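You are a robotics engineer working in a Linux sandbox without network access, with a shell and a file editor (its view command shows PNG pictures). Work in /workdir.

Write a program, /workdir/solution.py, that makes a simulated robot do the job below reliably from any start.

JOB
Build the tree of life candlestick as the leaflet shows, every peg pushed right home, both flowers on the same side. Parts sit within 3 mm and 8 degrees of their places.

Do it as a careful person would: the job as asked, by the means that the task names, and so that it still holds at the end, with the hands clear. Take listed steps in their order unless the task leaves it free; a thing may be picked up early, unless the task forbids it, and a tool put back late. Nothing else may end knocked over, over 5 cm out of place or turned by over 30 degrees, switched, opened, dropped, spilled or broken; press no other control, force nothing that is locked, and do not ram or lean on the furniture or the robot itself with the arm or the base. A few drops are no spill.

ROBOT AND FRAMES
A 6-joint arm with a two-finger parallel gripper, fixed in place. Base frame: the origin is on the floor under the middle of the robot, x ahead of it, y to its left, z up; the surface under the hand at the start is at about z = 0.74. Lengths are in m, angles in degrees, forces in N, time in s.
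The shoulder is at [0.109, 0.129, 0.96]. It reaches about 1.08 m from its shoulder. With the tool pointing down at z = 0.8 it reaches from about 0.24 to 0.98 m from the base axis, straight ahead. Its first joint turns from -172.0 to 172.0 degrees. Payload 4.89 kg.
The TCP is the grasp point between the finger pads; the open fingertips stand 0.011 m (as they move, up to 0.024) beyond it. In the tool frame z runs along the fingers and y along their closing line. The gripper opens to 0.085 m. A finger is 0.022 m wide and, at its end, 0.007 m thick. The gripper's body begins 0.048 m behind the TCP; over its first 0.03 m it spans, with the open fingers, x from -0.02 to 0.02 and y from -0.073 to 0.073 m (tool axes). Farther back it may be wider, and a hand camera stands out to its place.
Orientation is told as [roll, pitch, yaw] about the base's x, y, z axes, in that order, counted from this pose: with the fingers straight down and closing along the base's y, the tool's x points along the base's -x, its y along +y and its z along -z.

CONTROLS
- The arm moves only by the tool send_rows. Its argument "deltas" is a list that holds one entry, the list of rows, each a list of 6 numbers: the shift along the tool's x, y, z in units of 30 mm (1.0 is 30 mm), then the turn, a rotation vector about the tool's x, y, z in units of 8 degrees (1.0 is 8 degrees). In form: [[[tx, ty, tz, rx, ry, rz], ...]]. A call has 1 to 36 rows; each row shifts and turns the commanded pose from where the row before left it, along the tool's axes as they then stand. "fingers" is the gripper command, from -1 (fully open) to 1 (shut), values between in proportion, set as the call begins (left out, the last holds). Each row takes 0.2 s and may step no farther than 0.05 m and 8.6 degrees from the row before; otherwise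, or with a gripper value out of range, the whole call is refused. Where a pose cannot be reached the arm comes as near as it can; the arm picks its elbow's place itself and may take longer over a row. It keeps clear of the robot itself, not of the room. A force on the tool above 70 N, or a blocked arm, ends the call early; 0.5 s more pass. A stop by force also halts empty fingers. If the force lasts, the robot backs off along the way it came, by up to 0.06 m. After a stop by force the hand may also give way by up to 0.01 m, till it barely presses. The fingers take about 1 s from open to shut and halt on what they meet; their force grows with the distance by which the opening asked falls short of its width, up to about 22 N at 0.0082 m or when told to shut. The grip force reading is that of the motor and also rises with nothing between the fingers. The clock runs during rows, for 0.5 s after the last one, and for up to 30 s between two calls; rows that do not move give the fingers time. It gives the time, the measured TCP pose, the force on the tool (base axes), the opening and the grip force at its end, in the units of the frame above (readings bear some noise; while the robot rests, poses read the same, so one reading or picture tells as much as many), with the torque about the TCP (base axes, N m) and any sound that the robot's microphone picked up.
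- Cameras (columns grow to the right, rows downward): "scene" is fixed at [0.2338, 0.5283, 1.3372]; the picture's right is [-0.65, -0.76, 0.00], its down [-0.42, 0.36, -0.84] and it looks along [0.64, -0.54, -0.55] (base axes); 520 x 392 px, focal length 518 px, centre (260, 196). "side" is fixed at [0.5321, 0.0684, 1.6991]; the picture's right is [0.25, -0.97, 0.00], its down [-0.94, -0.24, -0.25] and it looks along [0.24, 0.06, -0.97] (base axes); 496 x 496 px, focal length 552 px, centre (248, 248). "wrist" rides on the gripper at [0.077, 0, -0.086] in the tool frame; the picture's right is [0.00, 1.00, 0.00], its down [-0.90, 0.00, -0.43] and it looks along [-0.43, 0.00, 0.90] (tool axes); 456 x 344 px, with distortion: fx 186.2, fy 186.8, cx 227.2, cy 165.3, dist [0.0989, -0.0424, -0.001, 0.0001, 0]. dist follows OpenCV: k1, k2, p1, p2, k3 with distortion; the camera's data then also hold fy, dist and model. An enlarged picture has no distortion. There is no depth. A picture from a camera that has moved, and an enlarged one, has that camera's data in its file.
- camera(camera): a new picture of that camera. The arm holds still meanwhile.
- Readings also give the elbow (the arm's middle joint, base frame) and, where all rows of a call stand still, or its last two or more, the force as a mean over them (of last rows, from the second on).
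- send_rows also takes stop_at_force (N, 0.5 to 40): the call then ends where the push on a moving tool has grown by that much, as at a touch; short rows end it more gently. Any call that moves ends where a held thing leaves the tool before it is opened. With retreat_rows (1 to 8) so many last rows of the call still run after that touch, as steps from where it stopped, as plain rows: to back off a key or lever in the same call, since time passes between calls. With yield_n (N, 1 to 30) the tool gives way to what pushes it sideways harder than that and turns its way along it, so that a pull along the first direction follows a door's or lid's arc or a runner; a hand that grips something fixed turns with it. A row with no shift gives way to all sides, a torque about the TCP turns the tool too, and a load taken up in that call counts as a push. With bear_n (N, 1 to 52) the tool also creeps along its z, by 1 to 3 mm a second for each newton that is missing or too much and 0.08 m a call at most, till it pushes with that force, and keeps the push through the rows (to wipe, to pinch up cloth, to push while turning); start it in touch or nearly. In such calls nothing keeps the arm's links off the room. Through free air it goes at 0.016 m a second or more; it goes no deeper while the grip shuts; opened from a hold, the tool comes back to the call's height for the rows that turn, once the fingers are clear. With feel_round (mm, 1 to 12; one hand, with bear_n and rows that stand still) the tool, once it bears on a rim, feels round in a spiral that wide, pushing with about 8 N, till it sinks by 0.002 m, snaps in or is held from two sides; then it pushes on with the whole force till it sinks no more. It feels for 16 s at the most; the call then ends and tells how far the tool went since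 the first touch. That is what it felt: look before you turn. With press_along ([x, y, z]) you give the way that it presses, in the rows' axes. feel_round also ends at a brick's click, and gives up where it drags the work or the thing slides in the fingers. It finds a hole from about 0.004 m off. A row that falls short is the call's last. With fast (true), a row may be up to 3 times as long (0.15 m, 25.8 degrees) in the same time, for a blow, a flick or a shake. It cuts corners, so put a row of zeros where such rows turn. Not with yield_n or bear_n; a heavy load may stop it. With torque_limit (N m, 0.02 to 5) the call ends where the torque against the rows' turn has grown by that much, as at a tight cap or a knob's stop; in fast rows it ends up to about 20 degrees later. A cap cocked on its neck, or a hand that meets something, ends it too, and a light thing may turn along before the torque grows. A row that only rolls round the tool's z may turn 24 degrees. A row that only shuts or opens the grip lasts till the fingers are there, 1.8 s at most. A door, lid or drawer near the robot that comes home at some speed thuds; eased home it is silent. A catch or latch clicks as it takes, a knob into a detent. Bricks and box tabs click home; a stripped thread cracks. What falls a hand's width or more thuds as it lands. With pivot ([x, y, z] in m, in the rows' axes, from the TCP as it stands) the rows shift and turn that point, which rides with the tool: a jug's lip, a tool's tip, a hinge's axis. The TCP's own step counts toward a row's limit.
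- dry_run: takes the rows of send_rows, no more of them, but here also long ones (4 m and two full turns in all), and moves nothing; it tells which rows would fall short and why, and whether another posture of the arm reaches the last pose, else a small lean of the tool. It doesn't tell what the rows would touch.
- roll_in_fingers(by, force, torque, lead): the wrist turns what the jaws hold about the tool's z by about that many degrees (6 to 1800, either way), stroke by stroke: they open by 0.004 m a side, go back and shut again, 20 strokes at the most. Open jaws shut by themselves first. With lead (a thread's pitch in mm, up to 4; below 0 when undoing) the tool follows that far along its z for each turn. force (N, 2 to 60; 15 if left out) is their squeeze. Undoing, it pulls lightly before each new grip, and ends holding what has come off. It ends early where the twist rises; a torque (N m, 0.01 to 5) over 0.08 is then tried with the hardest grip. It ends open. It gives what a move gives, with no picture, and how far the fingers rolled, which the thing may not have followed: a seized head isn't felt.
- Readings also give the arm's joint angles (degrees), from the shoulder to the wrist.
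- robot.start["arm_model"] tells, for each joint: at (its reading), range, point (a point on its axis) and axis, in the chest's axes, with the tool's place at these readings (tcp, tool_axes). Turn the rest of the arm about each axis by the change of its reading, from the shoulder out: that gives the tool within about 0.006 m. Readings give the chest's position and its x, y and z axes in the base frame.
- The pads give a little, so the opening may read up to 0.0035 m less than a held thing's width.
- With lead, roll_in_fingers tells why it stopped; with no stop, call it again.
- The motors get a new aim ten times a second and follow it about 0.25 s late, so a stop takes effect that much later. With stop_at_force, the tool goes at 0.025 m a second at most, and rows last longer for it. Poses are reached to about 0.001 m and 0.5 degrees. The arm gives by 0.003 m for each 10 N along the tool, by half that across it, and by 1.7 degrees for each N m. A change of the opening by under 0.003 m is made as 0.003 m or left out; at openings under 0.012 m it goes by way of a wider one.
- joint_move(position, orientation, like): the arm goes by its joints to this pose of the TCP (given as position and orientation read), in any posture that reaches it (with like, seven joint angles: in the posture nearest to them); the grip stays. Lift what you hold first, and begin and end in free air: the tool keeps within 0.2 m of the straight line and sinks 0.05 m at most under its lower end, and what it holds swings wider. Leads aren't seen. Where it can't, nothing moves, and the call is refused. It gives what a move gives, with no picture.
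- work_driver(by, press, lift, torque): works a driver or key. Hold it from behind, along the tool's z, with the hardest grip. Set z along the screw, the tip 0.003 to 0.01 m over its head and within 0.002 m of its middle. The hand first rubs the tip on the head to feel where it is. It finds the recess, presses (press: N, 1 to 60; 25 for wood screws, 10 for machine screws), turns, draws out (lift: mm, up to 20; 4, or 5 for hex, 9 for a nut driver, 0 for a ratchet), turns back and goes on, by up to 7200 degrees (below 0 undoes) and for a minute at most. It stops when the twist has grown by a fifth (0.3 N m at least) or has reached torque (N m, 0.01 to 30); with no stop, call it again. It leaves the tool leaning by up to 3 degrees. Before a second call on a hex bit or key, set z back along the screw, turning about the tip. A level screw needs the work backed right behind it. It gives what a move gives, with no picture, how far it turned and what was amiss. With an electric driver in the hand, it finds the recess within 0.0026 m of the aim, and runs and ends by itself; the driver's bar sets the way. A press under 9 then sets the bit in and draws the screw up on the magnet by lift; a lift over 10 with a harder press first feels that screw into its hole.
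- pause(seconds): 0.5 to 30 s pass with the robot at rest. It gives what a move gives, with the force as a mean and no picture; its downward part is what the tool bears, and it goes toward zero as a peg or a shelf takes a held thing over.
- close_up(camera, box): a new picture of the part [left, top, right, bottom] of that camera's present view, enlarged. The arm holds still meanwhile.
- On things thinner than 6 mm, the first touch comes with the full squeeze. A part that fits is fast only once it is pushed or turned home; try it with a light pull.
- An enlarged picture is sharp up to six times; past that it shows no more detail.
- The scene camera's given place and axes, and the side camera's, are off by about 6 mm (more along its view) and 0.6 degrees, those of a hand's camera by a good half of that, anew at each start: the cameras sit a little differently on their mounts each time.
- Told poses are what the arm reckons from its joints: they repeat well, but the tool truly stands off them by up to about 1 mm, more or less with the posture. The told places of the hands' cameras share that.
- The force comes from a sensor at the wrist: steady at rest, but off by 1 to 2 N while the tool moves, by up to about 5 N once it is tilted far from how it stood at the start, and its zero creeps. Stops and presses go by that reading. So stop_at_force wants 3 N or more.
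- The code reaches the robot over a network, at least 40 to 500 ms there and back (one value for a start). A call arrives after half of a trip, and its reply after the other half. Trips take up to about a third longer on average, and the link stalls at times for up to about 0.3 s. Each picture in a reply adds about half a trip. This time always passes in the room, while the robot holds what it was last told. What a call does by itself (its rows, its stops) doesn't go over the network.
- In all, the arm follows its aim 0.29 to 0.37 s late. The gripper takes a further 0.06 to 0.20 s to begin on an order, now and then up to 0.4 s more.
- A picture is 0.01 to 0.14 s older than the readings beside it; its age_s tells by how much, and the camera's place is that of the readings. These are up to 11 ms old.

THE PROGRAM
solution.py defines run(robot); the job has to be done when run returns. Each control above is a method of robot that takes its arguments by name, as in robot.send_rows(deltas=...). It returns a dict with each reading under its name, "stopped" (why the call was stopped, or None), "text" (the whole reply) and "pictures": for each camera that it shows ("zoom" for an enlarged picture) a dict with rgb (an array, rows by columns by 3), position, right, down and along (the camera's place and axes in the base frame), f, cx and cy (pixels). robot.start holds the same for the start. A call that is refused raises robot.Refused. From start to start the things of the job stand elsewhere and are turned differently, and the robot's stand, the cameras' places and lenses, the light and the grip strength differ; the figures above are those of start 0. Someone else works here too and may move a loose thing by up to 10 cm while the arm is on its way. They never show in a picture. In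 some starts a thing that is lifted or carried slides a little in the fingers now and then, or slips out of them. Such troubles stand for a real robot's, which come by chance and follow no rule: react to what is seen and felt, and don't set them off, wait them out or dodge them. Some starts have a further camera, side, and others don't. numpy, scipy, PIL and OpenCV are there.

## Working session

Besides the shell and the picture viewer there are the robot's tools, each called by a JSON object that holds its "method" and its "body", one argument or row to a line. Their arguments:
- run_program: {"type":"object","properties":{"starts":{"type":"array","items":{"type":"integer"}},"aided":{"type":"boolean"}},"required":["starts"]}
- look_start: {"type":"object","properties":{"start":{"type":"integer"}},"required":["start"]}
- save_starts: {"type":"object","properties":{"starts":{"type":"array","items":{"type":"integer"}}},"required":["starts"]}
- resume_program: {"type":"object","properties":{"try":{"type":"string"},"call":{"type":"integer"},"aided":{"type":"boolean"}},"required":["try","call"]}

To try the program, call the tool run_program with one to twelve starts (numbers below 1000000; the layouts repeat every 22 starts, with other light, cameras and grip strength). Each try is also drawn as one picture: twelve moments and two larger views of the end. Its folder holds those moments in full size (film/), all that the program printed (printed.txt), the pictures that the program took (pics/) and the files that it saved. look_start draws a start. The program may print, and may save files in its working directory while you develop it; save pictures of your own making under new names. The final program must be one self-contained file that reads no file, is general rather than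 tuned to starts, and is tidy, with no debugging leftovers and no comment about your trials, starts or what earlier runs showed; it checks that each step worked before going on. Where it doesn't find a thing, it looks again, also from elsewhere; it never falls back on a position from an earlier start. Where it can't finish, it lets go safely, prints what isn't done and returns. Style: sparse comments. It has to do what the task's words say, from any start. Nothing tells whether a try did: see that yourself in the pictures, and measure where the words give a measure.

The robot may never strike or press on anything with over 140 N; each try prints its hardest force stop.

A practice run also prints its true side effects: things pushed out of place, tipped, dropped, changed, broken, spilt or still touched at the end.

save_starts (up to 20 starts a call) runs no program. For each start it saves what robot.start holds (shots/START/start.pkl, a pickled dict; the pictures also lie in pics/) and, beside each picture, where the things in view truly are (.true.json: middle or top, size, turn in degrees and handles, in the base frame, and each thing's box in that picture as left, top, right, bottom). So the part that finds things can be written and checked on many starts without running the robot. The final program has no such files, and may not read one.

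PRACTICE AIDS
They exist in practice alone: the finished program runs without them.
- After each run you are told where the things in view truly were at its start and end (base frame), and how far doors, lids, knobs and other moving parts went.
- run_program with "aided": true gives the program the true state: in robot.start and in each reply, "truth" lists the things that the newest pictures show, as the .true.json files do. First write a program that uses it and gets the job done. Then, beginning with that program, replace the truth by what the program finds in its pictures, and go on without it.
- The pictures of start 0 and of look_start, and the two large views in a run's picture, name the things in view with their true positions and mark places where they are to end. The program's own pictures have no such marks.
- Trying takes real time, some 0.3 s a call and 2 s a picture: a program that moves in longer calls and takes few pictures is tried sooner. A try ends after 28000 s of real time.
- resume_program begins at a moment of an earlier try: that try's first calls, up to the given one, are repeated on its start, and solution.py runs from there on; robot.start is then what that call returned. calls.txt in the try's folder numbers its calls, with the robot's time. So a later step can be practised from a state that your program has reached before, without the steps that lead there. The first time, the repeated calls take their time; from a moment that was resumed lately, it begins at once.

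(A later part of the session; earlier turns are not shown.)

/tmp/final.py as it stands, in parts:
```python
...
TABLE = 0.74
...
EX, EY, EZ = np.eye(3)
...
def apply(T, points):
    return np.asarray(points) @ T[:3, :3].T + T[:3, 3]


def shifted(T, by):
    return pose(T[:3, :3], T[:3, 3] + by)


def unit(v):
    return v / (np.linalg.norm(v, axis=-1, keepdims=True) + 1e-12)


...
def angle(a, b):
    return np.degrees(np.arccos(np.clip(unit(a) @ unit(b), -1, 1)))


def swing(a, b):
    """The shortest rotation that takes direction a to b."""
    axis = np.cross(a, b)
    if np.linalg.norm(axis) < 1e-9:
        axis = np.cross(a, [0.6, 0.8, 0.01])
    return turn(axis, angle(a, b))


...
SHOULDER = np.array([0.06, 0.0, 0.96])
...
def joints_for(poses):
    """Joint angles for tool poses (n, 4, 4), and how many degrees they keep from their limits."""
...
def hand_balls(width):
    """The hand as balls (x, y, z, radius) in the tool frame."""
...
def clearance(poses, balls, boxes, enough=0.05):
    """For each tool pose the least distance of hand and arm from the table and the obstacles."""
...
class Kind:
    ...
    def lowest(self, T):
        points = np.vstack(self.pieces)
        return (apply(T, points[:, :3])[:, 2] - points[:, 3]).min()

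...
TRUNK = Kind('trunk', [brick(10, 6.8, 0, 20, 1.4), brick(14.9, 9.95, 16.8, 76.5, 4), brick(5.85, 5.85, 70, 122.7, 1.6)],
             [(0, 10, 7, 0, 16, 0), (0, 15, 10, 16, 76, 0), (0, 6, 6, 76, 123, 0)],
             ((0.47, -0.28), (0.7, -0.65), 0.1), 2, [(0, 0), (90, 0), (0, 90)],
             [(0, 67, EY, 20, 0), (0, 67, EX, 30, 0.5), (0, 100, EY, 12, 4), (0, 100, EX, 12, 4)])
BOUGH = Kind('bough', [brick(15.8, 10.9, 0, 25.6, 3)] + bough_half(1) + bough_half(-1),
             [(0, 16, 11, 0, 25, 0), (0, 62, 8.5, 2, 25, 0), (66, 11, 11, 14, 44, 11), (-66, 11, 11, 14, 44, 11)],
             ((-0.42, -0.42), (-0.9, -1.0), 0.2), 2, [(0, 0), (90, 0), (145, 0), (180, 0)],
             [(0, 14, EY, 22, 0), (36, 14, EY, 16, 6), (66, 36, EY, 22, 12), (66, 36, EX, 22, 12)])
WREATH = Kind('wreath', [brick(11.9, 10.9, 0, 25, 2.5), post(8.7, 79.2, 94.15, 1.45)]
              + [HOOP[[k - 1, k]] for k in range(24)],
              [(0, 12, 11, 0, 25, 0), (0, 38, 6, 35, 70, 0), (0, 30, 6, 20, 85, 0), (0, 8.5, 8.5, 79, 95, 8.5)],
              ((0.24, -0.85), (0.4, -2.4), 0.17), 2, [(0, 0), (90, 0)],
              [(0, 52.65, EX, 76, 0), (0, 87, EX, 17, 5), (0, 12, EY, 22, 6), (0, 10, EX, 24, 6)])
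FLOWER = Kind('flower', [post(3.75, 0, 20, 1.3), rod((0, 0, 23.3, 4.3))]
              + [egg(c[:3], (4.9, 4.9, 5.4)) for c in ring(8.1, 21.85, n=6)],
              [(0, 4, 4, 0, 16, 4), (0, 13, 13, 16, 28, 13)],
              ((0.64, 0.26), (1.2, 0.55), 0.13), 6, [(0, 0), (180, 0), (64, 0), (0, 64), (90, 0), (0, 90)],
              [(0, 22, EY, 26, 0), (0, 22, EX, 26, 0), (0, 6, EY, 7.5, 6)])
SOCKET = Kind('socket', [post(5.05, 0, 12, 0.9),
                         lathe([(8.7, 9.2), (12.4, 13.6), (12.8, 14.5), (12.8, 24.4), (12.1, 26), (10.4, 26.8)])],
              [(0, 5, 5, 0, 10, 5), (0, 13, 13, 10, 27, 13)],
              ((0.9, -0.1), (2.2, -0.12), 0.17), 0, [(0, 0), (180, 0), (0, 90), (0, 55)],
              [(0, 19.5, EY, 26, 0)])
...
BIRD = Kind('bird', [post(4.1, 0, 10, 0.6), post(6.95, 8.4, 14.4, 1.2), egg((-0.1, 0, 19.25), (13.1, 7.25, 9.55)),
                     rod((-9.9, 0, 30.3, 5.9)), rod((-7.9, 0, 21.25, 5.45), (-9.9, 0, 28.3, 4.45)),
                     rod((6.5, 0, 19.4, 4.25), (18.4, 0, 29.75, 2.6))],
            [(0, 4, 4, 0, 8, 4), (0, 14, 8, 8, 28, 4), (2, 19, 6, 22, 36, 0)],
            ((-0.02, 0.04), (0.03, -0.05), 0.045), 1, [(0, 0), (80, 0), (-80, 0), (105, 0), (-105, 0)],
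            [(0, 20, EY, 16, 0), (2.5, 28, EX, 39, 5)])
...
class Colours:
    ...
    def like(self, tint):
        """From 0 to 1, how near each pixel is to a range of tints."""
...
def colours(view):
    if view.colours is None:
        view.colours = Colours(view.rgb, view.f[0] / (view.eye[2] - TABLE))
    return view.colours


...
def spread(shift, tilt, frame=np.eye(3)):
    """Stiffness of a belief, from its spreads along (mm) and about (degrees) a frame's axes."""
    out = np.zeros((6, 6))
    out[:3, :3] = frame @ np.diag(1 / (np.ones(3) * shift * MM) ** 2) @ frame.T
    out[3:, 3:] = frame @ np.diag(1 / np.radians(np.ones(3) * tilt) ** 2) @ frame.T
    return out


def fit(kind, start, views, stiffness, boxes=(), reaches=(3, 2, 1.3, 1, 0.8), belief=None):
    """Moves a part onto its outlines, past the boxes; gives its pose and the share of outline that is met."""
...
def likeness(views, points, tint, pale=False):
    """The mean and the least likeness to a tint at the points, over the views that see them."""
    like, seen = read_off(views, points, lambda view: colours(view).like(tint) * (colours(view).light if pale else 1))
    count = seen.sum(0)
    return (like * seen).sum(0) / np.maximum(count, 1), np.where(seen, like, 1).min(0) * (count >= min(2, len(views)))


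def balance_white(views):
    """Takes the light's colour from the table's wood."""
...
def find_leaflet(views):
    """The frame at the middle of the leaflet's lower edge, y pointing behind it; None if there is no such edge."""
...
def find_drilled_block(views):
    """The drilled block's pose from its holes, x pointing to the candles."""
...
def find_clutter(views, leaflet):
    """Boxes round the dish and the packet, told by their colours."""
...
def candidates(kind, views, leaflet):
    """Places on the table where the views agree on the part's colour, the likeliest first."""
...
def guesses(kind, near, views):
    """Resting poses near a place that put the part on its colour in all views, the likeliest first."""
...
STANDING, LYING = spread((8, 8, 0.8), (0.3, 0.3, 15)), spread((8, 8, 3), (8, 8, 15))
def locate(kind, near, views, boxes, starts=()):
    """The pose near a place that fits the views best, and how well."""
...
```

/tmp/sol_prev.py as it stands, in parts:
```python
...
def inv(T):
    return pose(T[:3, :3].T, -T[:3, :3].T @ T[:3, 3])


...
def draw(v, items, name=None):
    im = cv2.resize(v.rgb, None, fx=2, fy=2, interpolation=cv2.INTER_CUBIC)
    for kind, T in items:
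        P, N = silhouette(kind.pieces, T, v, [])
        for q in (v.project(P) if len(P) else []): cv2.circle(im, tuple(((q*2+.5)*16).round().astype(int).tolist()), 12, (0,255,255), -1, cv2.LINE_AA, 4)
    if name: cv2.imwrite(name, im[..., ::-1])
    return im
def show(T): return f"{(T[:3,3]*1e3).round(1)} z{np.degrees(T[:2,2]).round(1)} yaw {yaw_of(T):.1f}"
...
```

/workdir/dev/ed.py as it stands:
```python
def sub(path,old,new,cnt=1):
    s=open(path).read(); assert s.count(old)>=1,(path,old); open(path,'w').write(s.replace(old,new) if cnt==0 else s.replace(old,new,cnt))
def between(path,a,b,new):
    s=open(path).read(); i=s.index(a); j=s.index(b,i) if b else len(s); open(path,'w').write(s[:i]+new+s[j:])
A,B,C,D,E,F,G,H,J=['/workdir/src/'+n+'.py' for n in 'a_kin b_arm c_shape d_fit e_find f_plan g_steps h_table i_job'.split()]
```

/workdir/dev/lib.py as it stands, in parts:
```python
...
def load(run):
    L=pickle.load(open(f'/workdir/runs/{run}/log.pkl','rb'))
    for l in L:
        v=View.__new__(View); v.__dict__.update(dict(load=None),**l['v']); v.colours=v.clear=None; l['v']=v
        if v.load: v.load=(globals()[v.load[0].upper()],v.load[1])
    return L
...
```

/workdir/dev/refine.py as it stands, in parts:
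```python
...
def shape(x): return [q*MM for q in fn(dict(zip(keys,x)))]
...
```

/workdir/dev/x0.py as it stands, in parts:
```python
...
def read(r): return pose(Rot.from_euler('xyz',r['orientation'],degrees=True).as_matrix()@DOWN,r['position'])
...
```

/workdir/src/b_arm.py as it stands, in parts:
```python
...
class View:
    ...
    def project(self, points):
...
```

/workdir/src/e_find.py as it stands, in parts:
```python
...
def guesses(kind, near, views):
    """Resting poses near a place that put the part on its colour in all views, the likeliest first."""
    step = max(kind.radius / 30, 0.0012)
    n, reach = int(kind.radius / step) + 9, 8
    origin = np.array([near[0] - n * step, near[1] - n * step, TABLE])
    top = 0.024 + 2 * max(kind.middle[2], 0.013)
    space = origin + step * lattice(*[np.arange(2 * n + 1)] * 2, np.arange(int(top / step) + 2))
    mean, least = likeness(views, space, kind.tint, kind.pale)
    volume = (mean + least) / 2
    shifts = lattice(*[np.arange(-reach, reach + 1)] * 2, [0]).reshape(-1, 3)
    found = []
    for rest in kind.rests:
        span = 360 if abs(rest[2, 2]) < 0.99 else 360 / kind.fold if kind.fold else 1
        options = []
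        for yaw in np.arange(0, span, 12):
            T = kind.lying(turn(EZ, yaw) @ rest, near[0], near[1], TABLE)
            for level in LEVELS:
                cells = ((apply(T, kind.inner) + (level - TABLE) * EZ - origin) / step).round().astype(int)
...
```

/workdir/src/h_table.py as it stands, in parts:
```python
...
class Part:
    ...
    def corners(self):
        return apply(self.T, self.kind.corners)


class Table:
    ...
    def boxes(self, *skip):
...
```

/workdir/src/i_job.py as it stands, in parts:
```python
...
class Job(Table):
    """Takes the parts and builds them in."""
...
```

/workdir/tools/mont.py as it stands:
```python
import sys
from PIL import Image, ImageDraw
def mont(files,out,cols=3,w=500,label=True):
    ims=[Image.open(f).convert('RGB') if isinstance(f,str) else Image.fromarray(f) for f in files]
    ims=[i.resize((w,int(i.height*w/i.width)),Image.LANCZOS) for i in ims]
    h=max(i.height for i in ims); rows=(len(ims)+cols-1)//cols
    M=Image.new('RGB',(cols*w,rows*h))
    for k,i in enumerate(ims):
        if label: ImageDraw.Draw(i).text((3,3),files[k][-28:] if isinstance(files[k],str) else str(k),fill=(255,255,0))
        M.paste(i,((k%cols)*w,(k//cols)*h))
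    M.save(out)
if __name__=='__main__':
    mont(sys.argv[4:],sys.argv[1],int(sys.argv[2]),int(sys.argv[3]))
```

View /workdir/view/a.png

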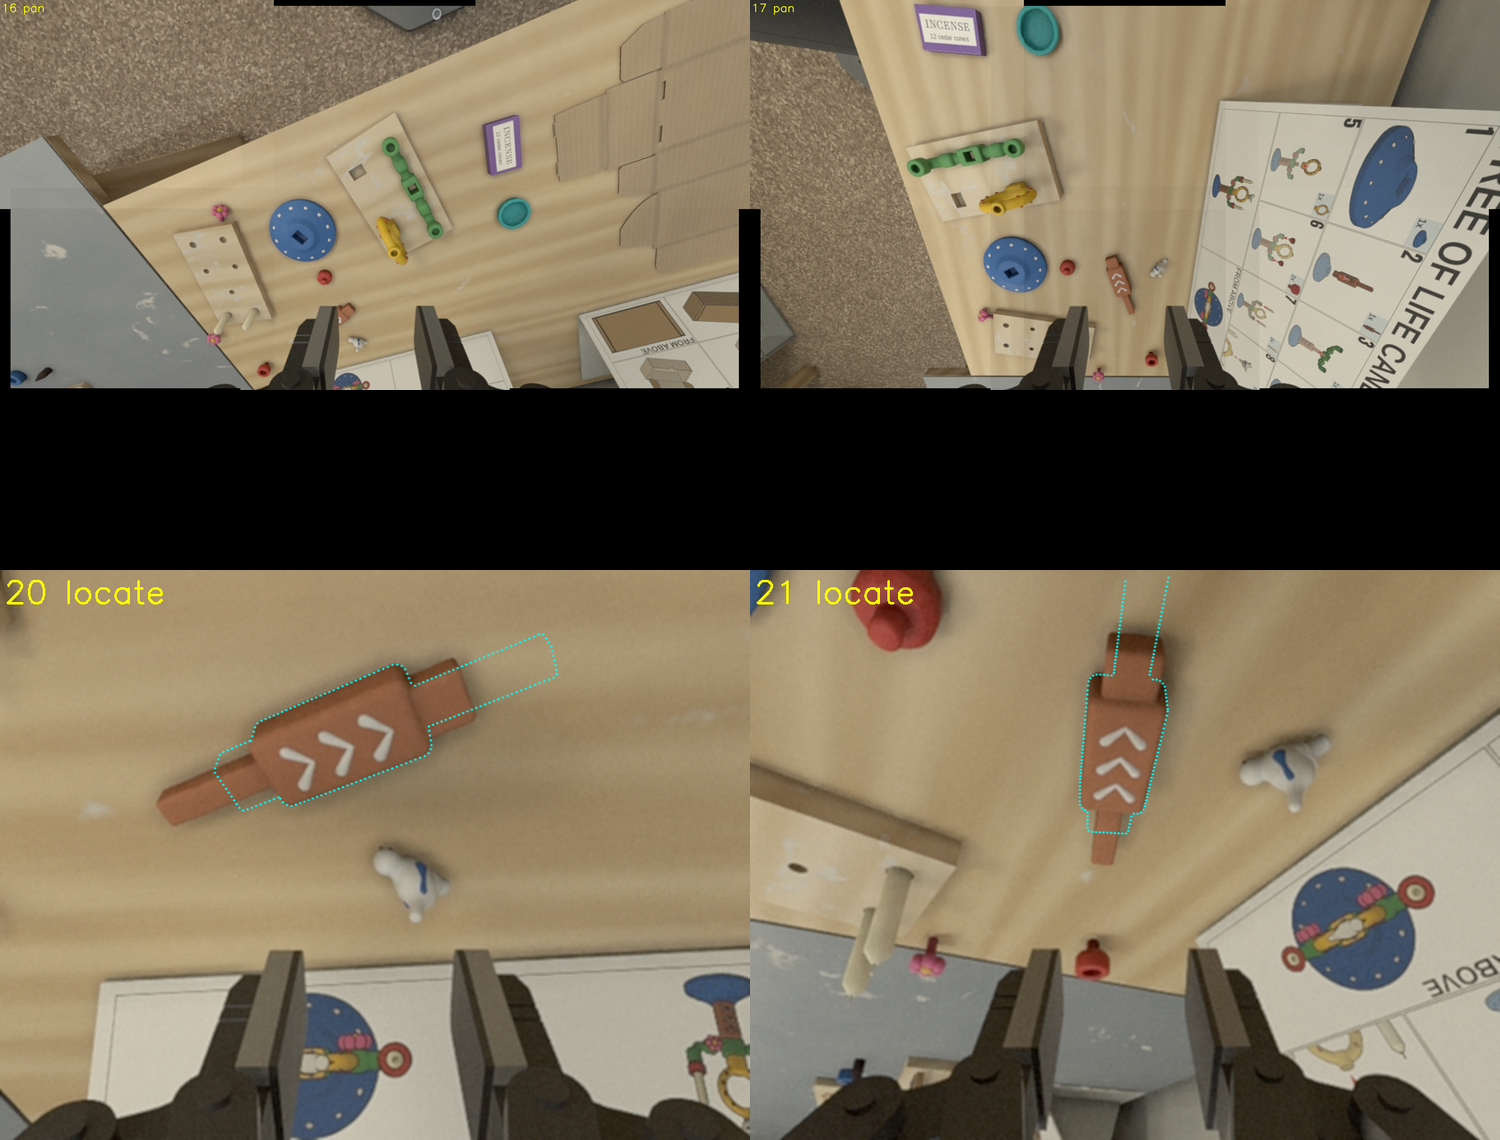

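```bash
cd /workdir && grep -o "'bird.*" runs/025_start56/out.txt; cat > dev/t_find2.py <<'EOF'
exec(open('/workdir/dev/lib.py').read())
L=load('025_start56'); balance_white([l['v'] for l in L if l['tag']=='pan'][:4])
for a in (16,22):
    V=[l['v'] for l in L[a:a+4]]; lf=find_leaflet(V)
    for kind in (TRUNK,BIRD):
        C=candidates(kind,V,lf); print(kind.name,(C[:6,:2]*1e3).round().tolist())
        for near in C[:1 if kind is TRUNK else 4]:
            t=time.time(); G=guesses(kind,near,V); T,met=locate(kind,near,V,[]); print('  ',len(G),None if T is None else show(T),round(met,2),round(time.time()-t,1))
            if kind is TRUNK:
                for T in G: print('       ',show(T),likeness(V,apply(T,kind.inner),kind.tint)[0].mean().round(2))
V=[l['v'] for l in L[20:22]]
for T in guesses(TRUNK,np.array([.812,.148,.74]),V): print('       ',show(T),likeness(V,apply(T,TRUNK.inner),TRUNK.tint)[0].mean().round(2), fit(TRUNK,T,V,LYING,[],(4,3,2,1.3,1,.8))[1])
v=V[0]; c=colours(v); mont([np.dstack([(c.like(TRUNK.tint)*255).astype(np.uint8)]*3),np.dstack([(colours(L[17]['v']).like(TRUNK.tint)*255).astype(np.uint8)]*3)],'view/a.png',2,700,label=False)
print(np.sort(TRUNK.inner[:,2]*1e3).round()[::6])
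EOF
python3 dev/t_find2.py
```

```text
'bird [817.7 163.7 739.4] z[-0.  0.] yaw -80.6']
'bird [553.2 156.9 762.5] z[-32.8  44.8] yaw -143.8']
'bird [513.7  83.2 761.2] z[-56.1  -8.2] yaw 97.7']
'bird']
trunk [[782.0, 156.0]]
   6 [837.2 129.2 748.4] z[-51.   26.1] yaw -117.0 0.41 0.7
        [835.3 127.3 749.9] z[-49.6  28.6] yaw -120.0 0.77
        [838.2 131.  754.9] z[-52.3  23.3] yaw 156.0 0.76
        [838.4 137.  749.9] z[-54.5  17.7] yaw -108.0 0.69
        [835.3 125.2 758.9] z[-49.6  28.6] yaw -120.0 0.75
        [838.  141.1 754.9] z[-56.   11.9] yaw 168.0 0.66
        [817.1 126.1 754.9] z[-46.4  33.7] yaw 144.0 0.68
bird [[826.0, 212.0], [778.0, 352.0], [398.0, 252.0], [854.0, -328.0], [1198.0, -348.0], [546.0, 176.0]]
   9 [844.8 228.2 737.1] z[-38.4 -33.5] yaw 120.3 0.58 0.8
   9 [782.  360.4 740.1] z[0. 0.] yaw 60.7 0.44 0.8
   9 [418.9 252.  763.6] z[-52.8  -5.3] yaw -89.6 0.59 0.9
   9 [ 848.3 -316.3  746.9] z[ 36.5 -39. ] yaw 44.6 0.65 0.8
trunk [[774.0, 156.0]]
   6 [837.  129.1 748.3] z[-51.   26.1] yaw -117.1 0.47 0.8
        [833.5 125.2 749.9] z[-49.6  28.6] yaw -120.0 0.73
        [836.5 128.9 754.9] z[-52.3  23.3] yaw 156.0 0.74
        [838.8 134.9 749.9] z[-54.5  17.7] yaw -108.0 0.69
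        [817.5 128.2 754.9] z[-46.4  33.7] yaw 144.0 0.71
        [833.5 125.2 758.9] z[-49.6  28.6] yaw -120.0 0.72
        [840.4 136.9 754.9] z[-56.   11.9] yaw 168.0 0.67
bird [[830.0, 212.0], [762.0, 368.0], [410.0, 260.0], [882.0, 244.0], [490.0, 76.0], [934.0, 188.0]]
   9 [841.6 230.7 739.7] z[-33.4 -40. ] yaw 126.4 0.6 0.6
   9 [759.6 383.5 745.2] z[ 26.2 -47.8] yaw -165.7 0.47 0.6
   9 [403.7 254.4 740.4] z[-0.  0.] yaw 50.4 0.58 0.6
   9 [902.3 236.4 755.6] z[-19.5  49.1] yaw 24.1 0.49 0.6
        [751.6 166.7 754.9] z[ 52.3 -23.3] yaw -24.0 0.86 0.8228228228228228
        [758.7 172.5 749.9] z[ 49.6 -28.6] yaw 60.0 0.86 0.9970149253731343
        [756.6 172.5 758.9] z[ 49.6 -28.6] yaw 60.0 0.8 0.9970149253731343
        [749.5 166.7 763.9] z[ 52.3 -23.3] yaw -24.0 0.8 0.5459940652818991
        [757.7 162.8 749.9] z[ 54.5 -17.7] yaw 72.0 0.72 0.9791044776119403
[  1.   2.   4.  15.  19.  21.  23.  25.  32.  40.  58.  67.  70.  71.  73.  74.  75.  80. 108. 119.]
```

```bash
cd /workdir && cat > /tmp/e.py <<'EOF'
exec(open('/workdir/dev/ed.py').read())
sub(E,"""    n, reach = int(kind.radius / step) + 9, 8
""","""    reach = 2 * int(0.4 * kind.radius / step)
    n = int(kind.radius / step) + reach + 1
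""")
sub(E,"np.arange(-reach, reach + 1)","np.arange(-reach, reach + 1, 2)")
EOF
python3 /tmp/e.py; cat > dev/t_find2.py <<'EOF'
exec(open('/workdir/dev/lib.py').read())
L=load('025_start56'); balance_white([l['v'] for l in L if l['tag']=='pan'][:4]); ims=[]
for a,n in ((16,4),(22,4),(20,2)):
    V=[l['v'] for l in L[a:a+n]]
    for kind,near in ((TRUNK,(.782,.156,.74)),(BIRD,(.826,.212,.74))):
        t=time.time(); T,met=locate(kind,np.array(near),V,[]); print(kind.name,show(T),round(met,2),round(time.time()-t,1))
        if kind is BIRD:
            for G in guesses(kind,np.array(near),V):
                F,m=fit(kind,G,V,LYING,[],(4,3,2,1.3,1,.8)); print('     ',show(G),'->',show(F),round(m,2),likeness(V,apply(F,kind.inner),kind.tint,True)[0].mean().round(2),likeness(V,apply(F,kind.inner),kind.tint)[0].mean().round(2),np.degrees(np.arcsin(F[2,:3])).round())
            for v in V:
                c=v.project(apply(T,kind.middle)).astype(int)*2; im=draw(v,[(kind,T)]); r=int(2*v.f[0]*.035/np.linalg.norm(v.eye-T[:3,3]))
                if c.min()>r and c[1]<im.shape[0]-r//2 and c[0]<im.shape[1]: ims.append(im[c[1]-r:c[1]+r,c[0]-r:c[0]+r])
mont(ims,'view/a.png',5,300,label=False)
EOF
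python3 dev/t_find2.py
```

```text
trunk [754.5 171.5 747. ] z[ 51.1 -25.9] yaw 63.2 0.87 1.0
bird [845.1 228.1 736.9] z[-38.6 -33.1] yaw 119.9 0.57 0.7
      [820.6 230.9 753.7] z[ 32.5 -44.8] yaw 36.0 -> [821.2 232.4 751.7] z[ 31.3 -47.1] yaw 34.6 0.47 0.73 0.77 [-6. 79. -9.]
      [826.  233.  745.2] z[ 23.  -51.5] yaw 24.0 -> [825.5 233.3 743.7] z[ 25.2 -50.7] yaw 26.9 0.53 0.71 0.74 [ 3. 80.  9.]
      [826.  207.2 740. ] z[0. 0.] yaw -84.0 -> [833.3 210.5 733. ] z[-11.8  -2.8] yaw -88.2 0.56 0.79 0.82 [-3. 12. 78.]
      [853.2 213.9 745.2] z[-56.1  -5.9] yaw 96.0 -> [849.  223.6 733.3] z[-43.2 -22.5] yaw 110.8 0.49 0.74 0.79 [ 11. -56.  32.]
      [846.2 225.7 745.2] z[-48.9 -28.2] yaw 120.0 -> [845.1 228.1 736.9] z[-38.6 -33.1] yaw 119.9 0.57 0.73 0.81 [ 20. -55.  27.]
      [815.2 226.3 745.2] z[ 41.9 -37.8] yaw 48.0 -> [816.5 230.2 752. ] z[ 38.9 -41.6] yaw 42.9 0.47 0.71 0.76 [ 2. 84. -6.]
      [813.3 223.1 753.7] z[ 47.9 -27.7] yaw 60.0 -> [815.  228.3 755.3] z[ 40.5 -38.5] yaw 46.1 0.49 0.74 0.79 [  2.  77. -12.]
      [838.6 230.9 753.7] z[-32.5 -44.8] yaw 144.0 -> [836.8 232.7 751.9] z[-29.4 -48.4] yaw 148.7 0.43 0.62 0.68 [ -1. -81.  -9.]
      [835.6 193.4 745.2] z[-23.   51.5] yaw -156.0 -> [833.  194.2 744.6] z[-23.4  47.6] yaw -148.6 0.42 0.67 0.72 [13. 64. 22.]
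trunk [753.8 171.5 748.5] z[ 51. -26.] yaw 63.0 0.96 1.1
bird [847.4 217.3 726.6] z[-37.7 -10.3] yaw 103.0 0.6 0.8
      [815.5 228.4 753.7] z[ 41.1 -37. ] yaw 48.0 -> [819.  230.5 757. ] z[ 30.9 -41.9] yaw 48.4 0.53 0.82 0.84 [-24.  54. -25.]
      [823.6 230.6 745.2] z[ 23.  -51.5] yaw 24.0 -> [826.1 232.8 745.1] z[ 21.3 -53.2] yaw 22.7 0.59 0.78 0.79 [-28.  62.  -2.]
      [848.6 225.7 745.2] z[-48.9 -28.2] yaw 120.0 -> [841.4 230.  737.9] z[-32.4 -38.4] yaw 123.9 0.59 0.81 0.82 [ 27. -49.  29.]
      [853.2 213.9 745.2] z[-56.1  -5.9] yaw 96.0 -> [847.4 217.3 726.6] z[-37.7 -10.3] yaw 103.0 0.6 0.82 0.82 [  2. -43.  47.]
      [848.3 225.5 753.7] z[-47.9 -27.7] yaw 120.0 -> [842.2 230.6 739.7] z[-34.3 -39.5] yaw 126.3 0.6 0.8 0.81 [ 26. -53.  24.]
      [838.6 230.9 753.7] z[-32.5 -44.8] yaw 144.0 -> [833.4 232.7 754.4] z[-24.7 -50.3] yaw 154.3 0.45 0.65 0.67 [  2. -78. -12.]
      [826.1 230.3 753.7] z[ 22.5 -50.6] yaw 24.0 -> [826.1 232.8 745.8] z[ 21.2 -53.1] yaw 23.4 0.58 0.78 0.79 [-28.  61.  -3.]
      [829.6 190.2 753.7] z[-11.5  54.1] yaw -168.0 -> [831.4 190.8 752.3] z[-18.1  54. ] yaw -161.3 0.33 0.65 0.66 [-2. 83. -6.]
      [838.8 231.1 745.2] z[-33.2 -45.6] yaw 144.0 -> [836.  231.9 742.5] z[-25.5 -47.2] yaw 140.0 0.58 0.77 0.79 [ 28. -54.  21.]
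trunk [753.6 171.2 750.7] z[ 51.1 -26. ] yaw 63.1 1.0 0.3
bird [821.1 232.  751.6] z[ 30.8 -48.3] yaw 32.5 0.64 0.3
      [847.6 233.6 762. ] z[0. 0.] yaw 60.0 -> [852.4 243.1 772. ] z[-19.8 -19.9] yaw 86.7 0.33 0.99 0.99 [ 23. -17.  61.]
      [815.8 230.9 762.7] z[ 32.5 -44.8] yaw 36.0 -> [820.2 231.6 753.1] z[ 31.2 -48. ] yaw 32.8 0.61 0.78 0.78 [ 8. 82. -1.]
      [823.  230.9 753.7] z[ 32.5 -44.8] yaw 36.0 -> [821.1 232.  751.6] z[ 30.8 -48.3] yaw 32.5 0.64 0.78 0.78 [ 9. 81. -0.]
      [848.6 228.1 745.2] z[-48.9 -28.2] yaw 120.0 -> [843.  229.9 747.1] z[-39.9 -38.4] yaw 128.0 0.54 0.84 0.85 [ 21. -64.  15.]
      [847.6 233.6 762. ] z[0. 0.] yaw -84.0 -> [854.5 244.9 769.6] z[-16.1 -21.8] yaw -79.6 0.41 1.0 1.0 [-20.  19.  62.]
      [847.6 233.6 762. ] z[0. 0.] yaw 0.0 -> [850.5 236.4 764.8] z[3.2 3.2] yaw -8.3 0.17 0.87 0.87 [-3. -4. 85.]
      [818.9 198.5 762.7] z[22.5 50.6] yaw 156.0 -> [823.7 197.2 754.5] z[ 6.  56.8] yaw 175.7 0.56 0.76 0.76 [21. 68.  4.]
      [841.4 225.7 754.2] z[-48.9 -28.2] yaw 120.0 -> [839.7 227.1 750.2] z[-44.1 -31.2] yaw 119.8 0.57 0.82 0.84 [ 15. -65.  19.]
      [853.2 216.3 745.2] z[-56.1  -5.9] yaw 96.0 -> [856.9 218.9 735.3] z[-51.7 -11.1] yaw 102.1 0.6 0.77 0.78 [ -0. -67.  23.]
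```

View /workdir/view/a.png

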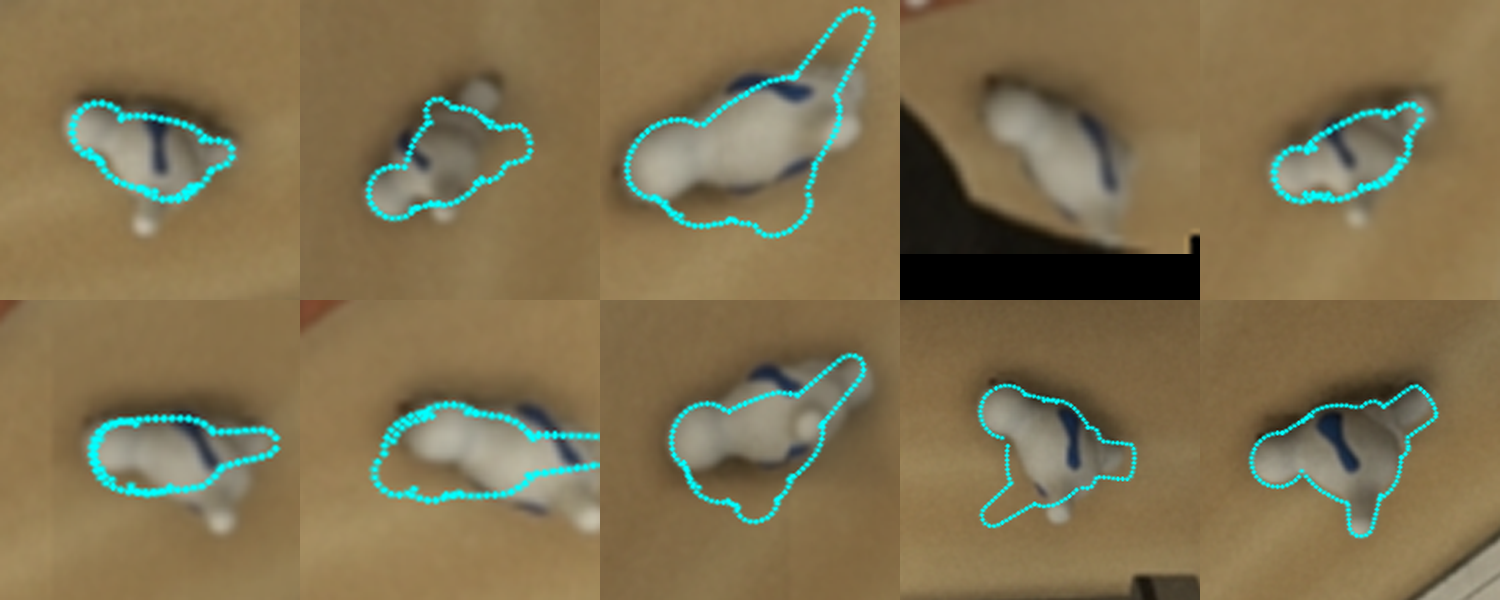

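```bash
cd /workdir && cat > dev/t_rest.py <<'EOF'
exec(open('/workdir/dev/lib.py').read())
from scipy.spatial import Delaunay
def com(kind):
    lo,hi=kind.corners.min(0),kind.corners.max(0); P=np.random.default_rng(0).uniform(lo,hi,(60000,3)); ins=np.zeros(len(P),bool)
    D=unit(np.random.default_rng(1).normal(size=(200,3)))
    for p in kind.pieces:
        Q=p[:,:3] if p[0,3]==0 else (p[:,None,:3]+p[:,None,3:]*D).reshape(-1,3)
        ins|=Delaunay(Q,qhull_options='QJ').find_simplex(P)>=0
    return P[ins].mean(0)
n=3000; k=np.arange(n)+.5; z=1-2*k/n; U=np.c_[np.sqrt(1-z*z)*np.cos(2.39996*k),np.sqrt(1-z*z)*np.sin(2.39996*k),z]
for kind in (BIRD,TRUNK,BOUGH,WREATH,FLOWER,SOCKET):
    c=com(kind); P=np.vstack(kind.pieces); h=((c-P[:,:3])@U.T+P[:,3:]).max(0)
    mins=[i for i in range(n) if h[i]<=h[U@U[i]>np.cos(np.radians(9))].min()]
    print(kind.name,(c*1e3).round(1),'rests',[ (r[2]).round(2).tolist() for r in kind.rests])
    seen=[]
    for i in sorted(mins,key=lambda i:h[i]):
        u=U[i].copy()
        if kind.fold in(0,6): u=np.array([np.hypot(u[0],u[1]),0,u[2]])
        else: u[1]=abs(u[1]); u[0]=abs(u[0]) if kind.fold==2 else u[0]
        if all(u@s<.98 for s in seen): seen.append(u); print('   up',u.round(2),f'h {h[i]*1e3:.1f} off {min(angle(v,r[2]) for r in kind.rests for v in (u,u*[-1,1,1],u*[1,-1,1],u[[1,0,2]] if kind.fold in (0,6) else u)):.0f}')
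    if kind is BIRD: hb,cb=h,c
L=load('025_start56'); balance_white([l['v'] for l in L if l['tag']=='pan'][:4]); V=[l['v'] for l in L[20:22]]
res=[]
for u in U[::60]:
    BIRD.rests=[swing(u,EZ)]
    for G in guesses(BIRD,np.array([.829,.218,.74]),V):
        F,m=fit(BIRD,G,V,spread((8,8,3),15),[],(4,3,2,1.3,1,.8)); res.append((m,F,u))
res.sort(key=lambda r:-r[0])
for m,F,u in res[:6]: print(round(m,2),'up',F[2,:3].round(2),'from',u.round(2),(BIRD.lowest(F)-TABLE)*1e3,(apply(F,cb)[2]-TABLE)*1e3)
EOF
python3 dev/t_rest.py
```

```text
bird [-0.6  0.  19.4] rests [[0.0, 0.0, 1.0], [0.0, 0.98, 0.17], [0.0, -0.98, 0.17], [0.0, 0.97, -0.26], [0.0, -0.97, -0.26]]
   up [-0.    1.   -0.01] h 7.3 off 11
   up [0.01 0.02 1.  ] h 19.4 off 1
trunk [ 0.1 -0.  50. ] rests [[0.0, 0.0, 1.0], [0.0, 1.0, 0.0], [-1.0, 0.0, 0.0]]
   up [ 0.    1.   -0.01] h 10.2 off 1
   up [1.   0.   0.01] h 15.2 off 1
   up [ 0.91  0.42 -0.  ] h 16.4 off 25
   up [0.01 0.02 1.  ] h 50.2 off 1
bough [ 0.4 -0.  19.2] rests [[0.0, 0.0, 1.0], [0.0, 1.0, 0.0], [0.0, 0.57, -0.82], [0.0, 0.0, -1.0]]
   up [ 0.    1.   -0.01] h 11.5 off 1
   up [0.01 0.02 1.  ] h 19.6 off 1
   up [0.   0.44 0.9 ] h 21.1 off 26
   up [ 0.01  0.02 -1.  ] h 25.0 off 1
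   up [ 0.    0.49 -0.87] h 26.1 off 6
wreath [ 0.3 -0.  41.8] rests [[0.0, 0.0, 1.0], [0.0, 1.0, 0.0]]
   up [ 0.    1.   -0.01] h 10.7 off 1
   up [0.84 0.06 0.54] h 32.0 off 57
   up [0.01 0.02 1.  ] h 42.1 off 1
   up [ 0.01  0.02 -1.  ] h 52.5 off 89
flower [ 0.1 -0.  19.5] rests [[0.0, 0.0, 1.0], [0.0, 0.0, -1.0], [0.0, 0.9, 0.44], [-0.9, 0.0, 0.44], [0.0, 1.0, 0.0], [-1.0, 0.0, 0.0]]
   up [ 0.03  0.   -1.  ] h 8.1 off 1
   up [0.92 0.   0.4 ] h 10.6 off 3
   up [0.03 0.   1.  ] h 19.5 off 1
socket [ 0.1 -0.1 17.3] rests [[0.0, 0.0, 1.0], [0.0, 0.0, -1.0], [-1.0, 0.0, 0.0], [-0.82, 0.0, 0.57]]
   up [ 0.03  0.   -1.  ] h 9.8 off 1
   up [0.87 0.   0.49] h 12.5 off 5
   up [ 1.  0. -0.] h 12.7 off 0
   up [0.03 0.   1.  ] h 17.4 off 1
0.9 up [ 0.89 -0.01  0.45] from [ 0.89 -0.23  0.4 ] 0.4625810642083783 12.575589642520812
0.88 up [ 0.89 -0.    0.45] from [ 0.89 -0.23  0.4 ] 0.4446025389022168 12.5538454081785
0.74 up [-0.23  0.47 -0.85] from [-0.24  0.41 -0.88] -0.2111408262948089 15.526910539280237
0.72 up [ 0.77 -0.45  0.45] from [ 0.67 -0.65  0.36] 0.13775261951343154 11.879899402075234
0.69 up [-0.06 -0.68 -0.73] from [-0.03 -0.73 -0.68] 2.7046905779009034 15.959731780983976
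0.69 up [0.84 0.46 0.28] from [0.62 0.62 0.48] 0.04532650297117691 11.857633245201615
```

```bash
cd /workdir && cat >> dev/lib.py <<'EOF'
def table_at(L,i):
    """a Job as it was at log entry i (loose things from the last overview)"""
    import io,contextlib
    balance_white([l['v'] for l in L if l['tag']=='pan'][:4]); V=[l['v'] for l in L[:i+1] if l['tag']=='pan'][-4:]
    e=inv(L[i]['v'].told)@L[i]['v'].camera
    for v in V: v.camera=v.told@e
    t=Job.__new__(Job); t.overview=V; t.leaflet=find_leaflet(V); t.clutter=find_clutter(V,t.leaflet); t.drilled=find_drilled_block(V); t.pegged=None; t.loose=[]
    t.tree={n:Part(globals()[n.split()[-1].upper()],T) for n,T in [l for l in L[:i+1] if l['tag']=='tree'][-1]['tree'].items()}
    return t
EOF
cat > /tmp/t.py <<'EOF'
exec(open('/workdir/dev/lib.py').read())
L=load('025_start61'); i=len(L)-1; print(L[i]['tag']); t=table_at(L,i); v=L[i]['v']; A=v.tool
balls=np.vstack([hand_balls(v.width),v.load[0].balls(v.load[1])]); boxes=t.boxes()
print(show(A),joints_for(A[None]),clearance(A,balls,boxes))
names=['clutter']*len(t.clutter)+['leaf']*4+['drilled']+[n for n,p in t.tree.items() for b in p.kind.bulk]
for lab,w in (('up',EZ),('back',-A[:3,2]),('in',-unit((A[:3,3]-SHOULDER)*[1,1,0]))):
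    for d in (0,.01,.02,.04,.06,.09,.15):
        T=shifted(A,d*w); c=[clearance(T,balls,[b],.2)[0] for b in boxes]; print(lab,d,names[np.argmin(c)],round(min(c)*1e3,1),joints_for(T[None])[1].round(),end=' | ')
    print()
EOF
python3 /tmp/t.py
```

```text
track
[912.9  52.4 837.7] z[ 9.  -4.5] yaw 154.9 (array([[ -4.411 ,  54.3323,  57.8995, 121.6511,  93.8202,  20.4154]]), array([40.8995])) [0.0142]
up 0 wreath 14.2 [41.] | up 0.01 wreath 14.2 [40.] | up 0.02 wreath 14.2 [40.] | up 0.04 wreath 14.7 [39.] | up 0.06 wreath 22.8 [38.] | up 0.09 wreath 35.9 [35.] | up 0.15 wreath 65.7 [29.] | 
back 0 wreath 14.2 [41.] | back 0.01 wreath 13.6 [41.] | back 0.02 wreath 12.9 [41.] | back 0.04 wreath 12.0 [41.] | back 0.06 wreath 18.8 [40.] | back 0.09 wreath 25.8 [40.] | back 0.15 wreath 50.4 [37.] | 
in 0 wreath 14.2 [41.] | in 0.01 wreath 6.3 [44.] | in 0.02 wreath -1.6 [46.] | in 0.04 wreath -12.7 [52.] | in 0.06 wreath -13.4 [57.] | in 0.09 wreath -23.4 [61.] | in 0.15 bough -16.7 [57.] | 
```

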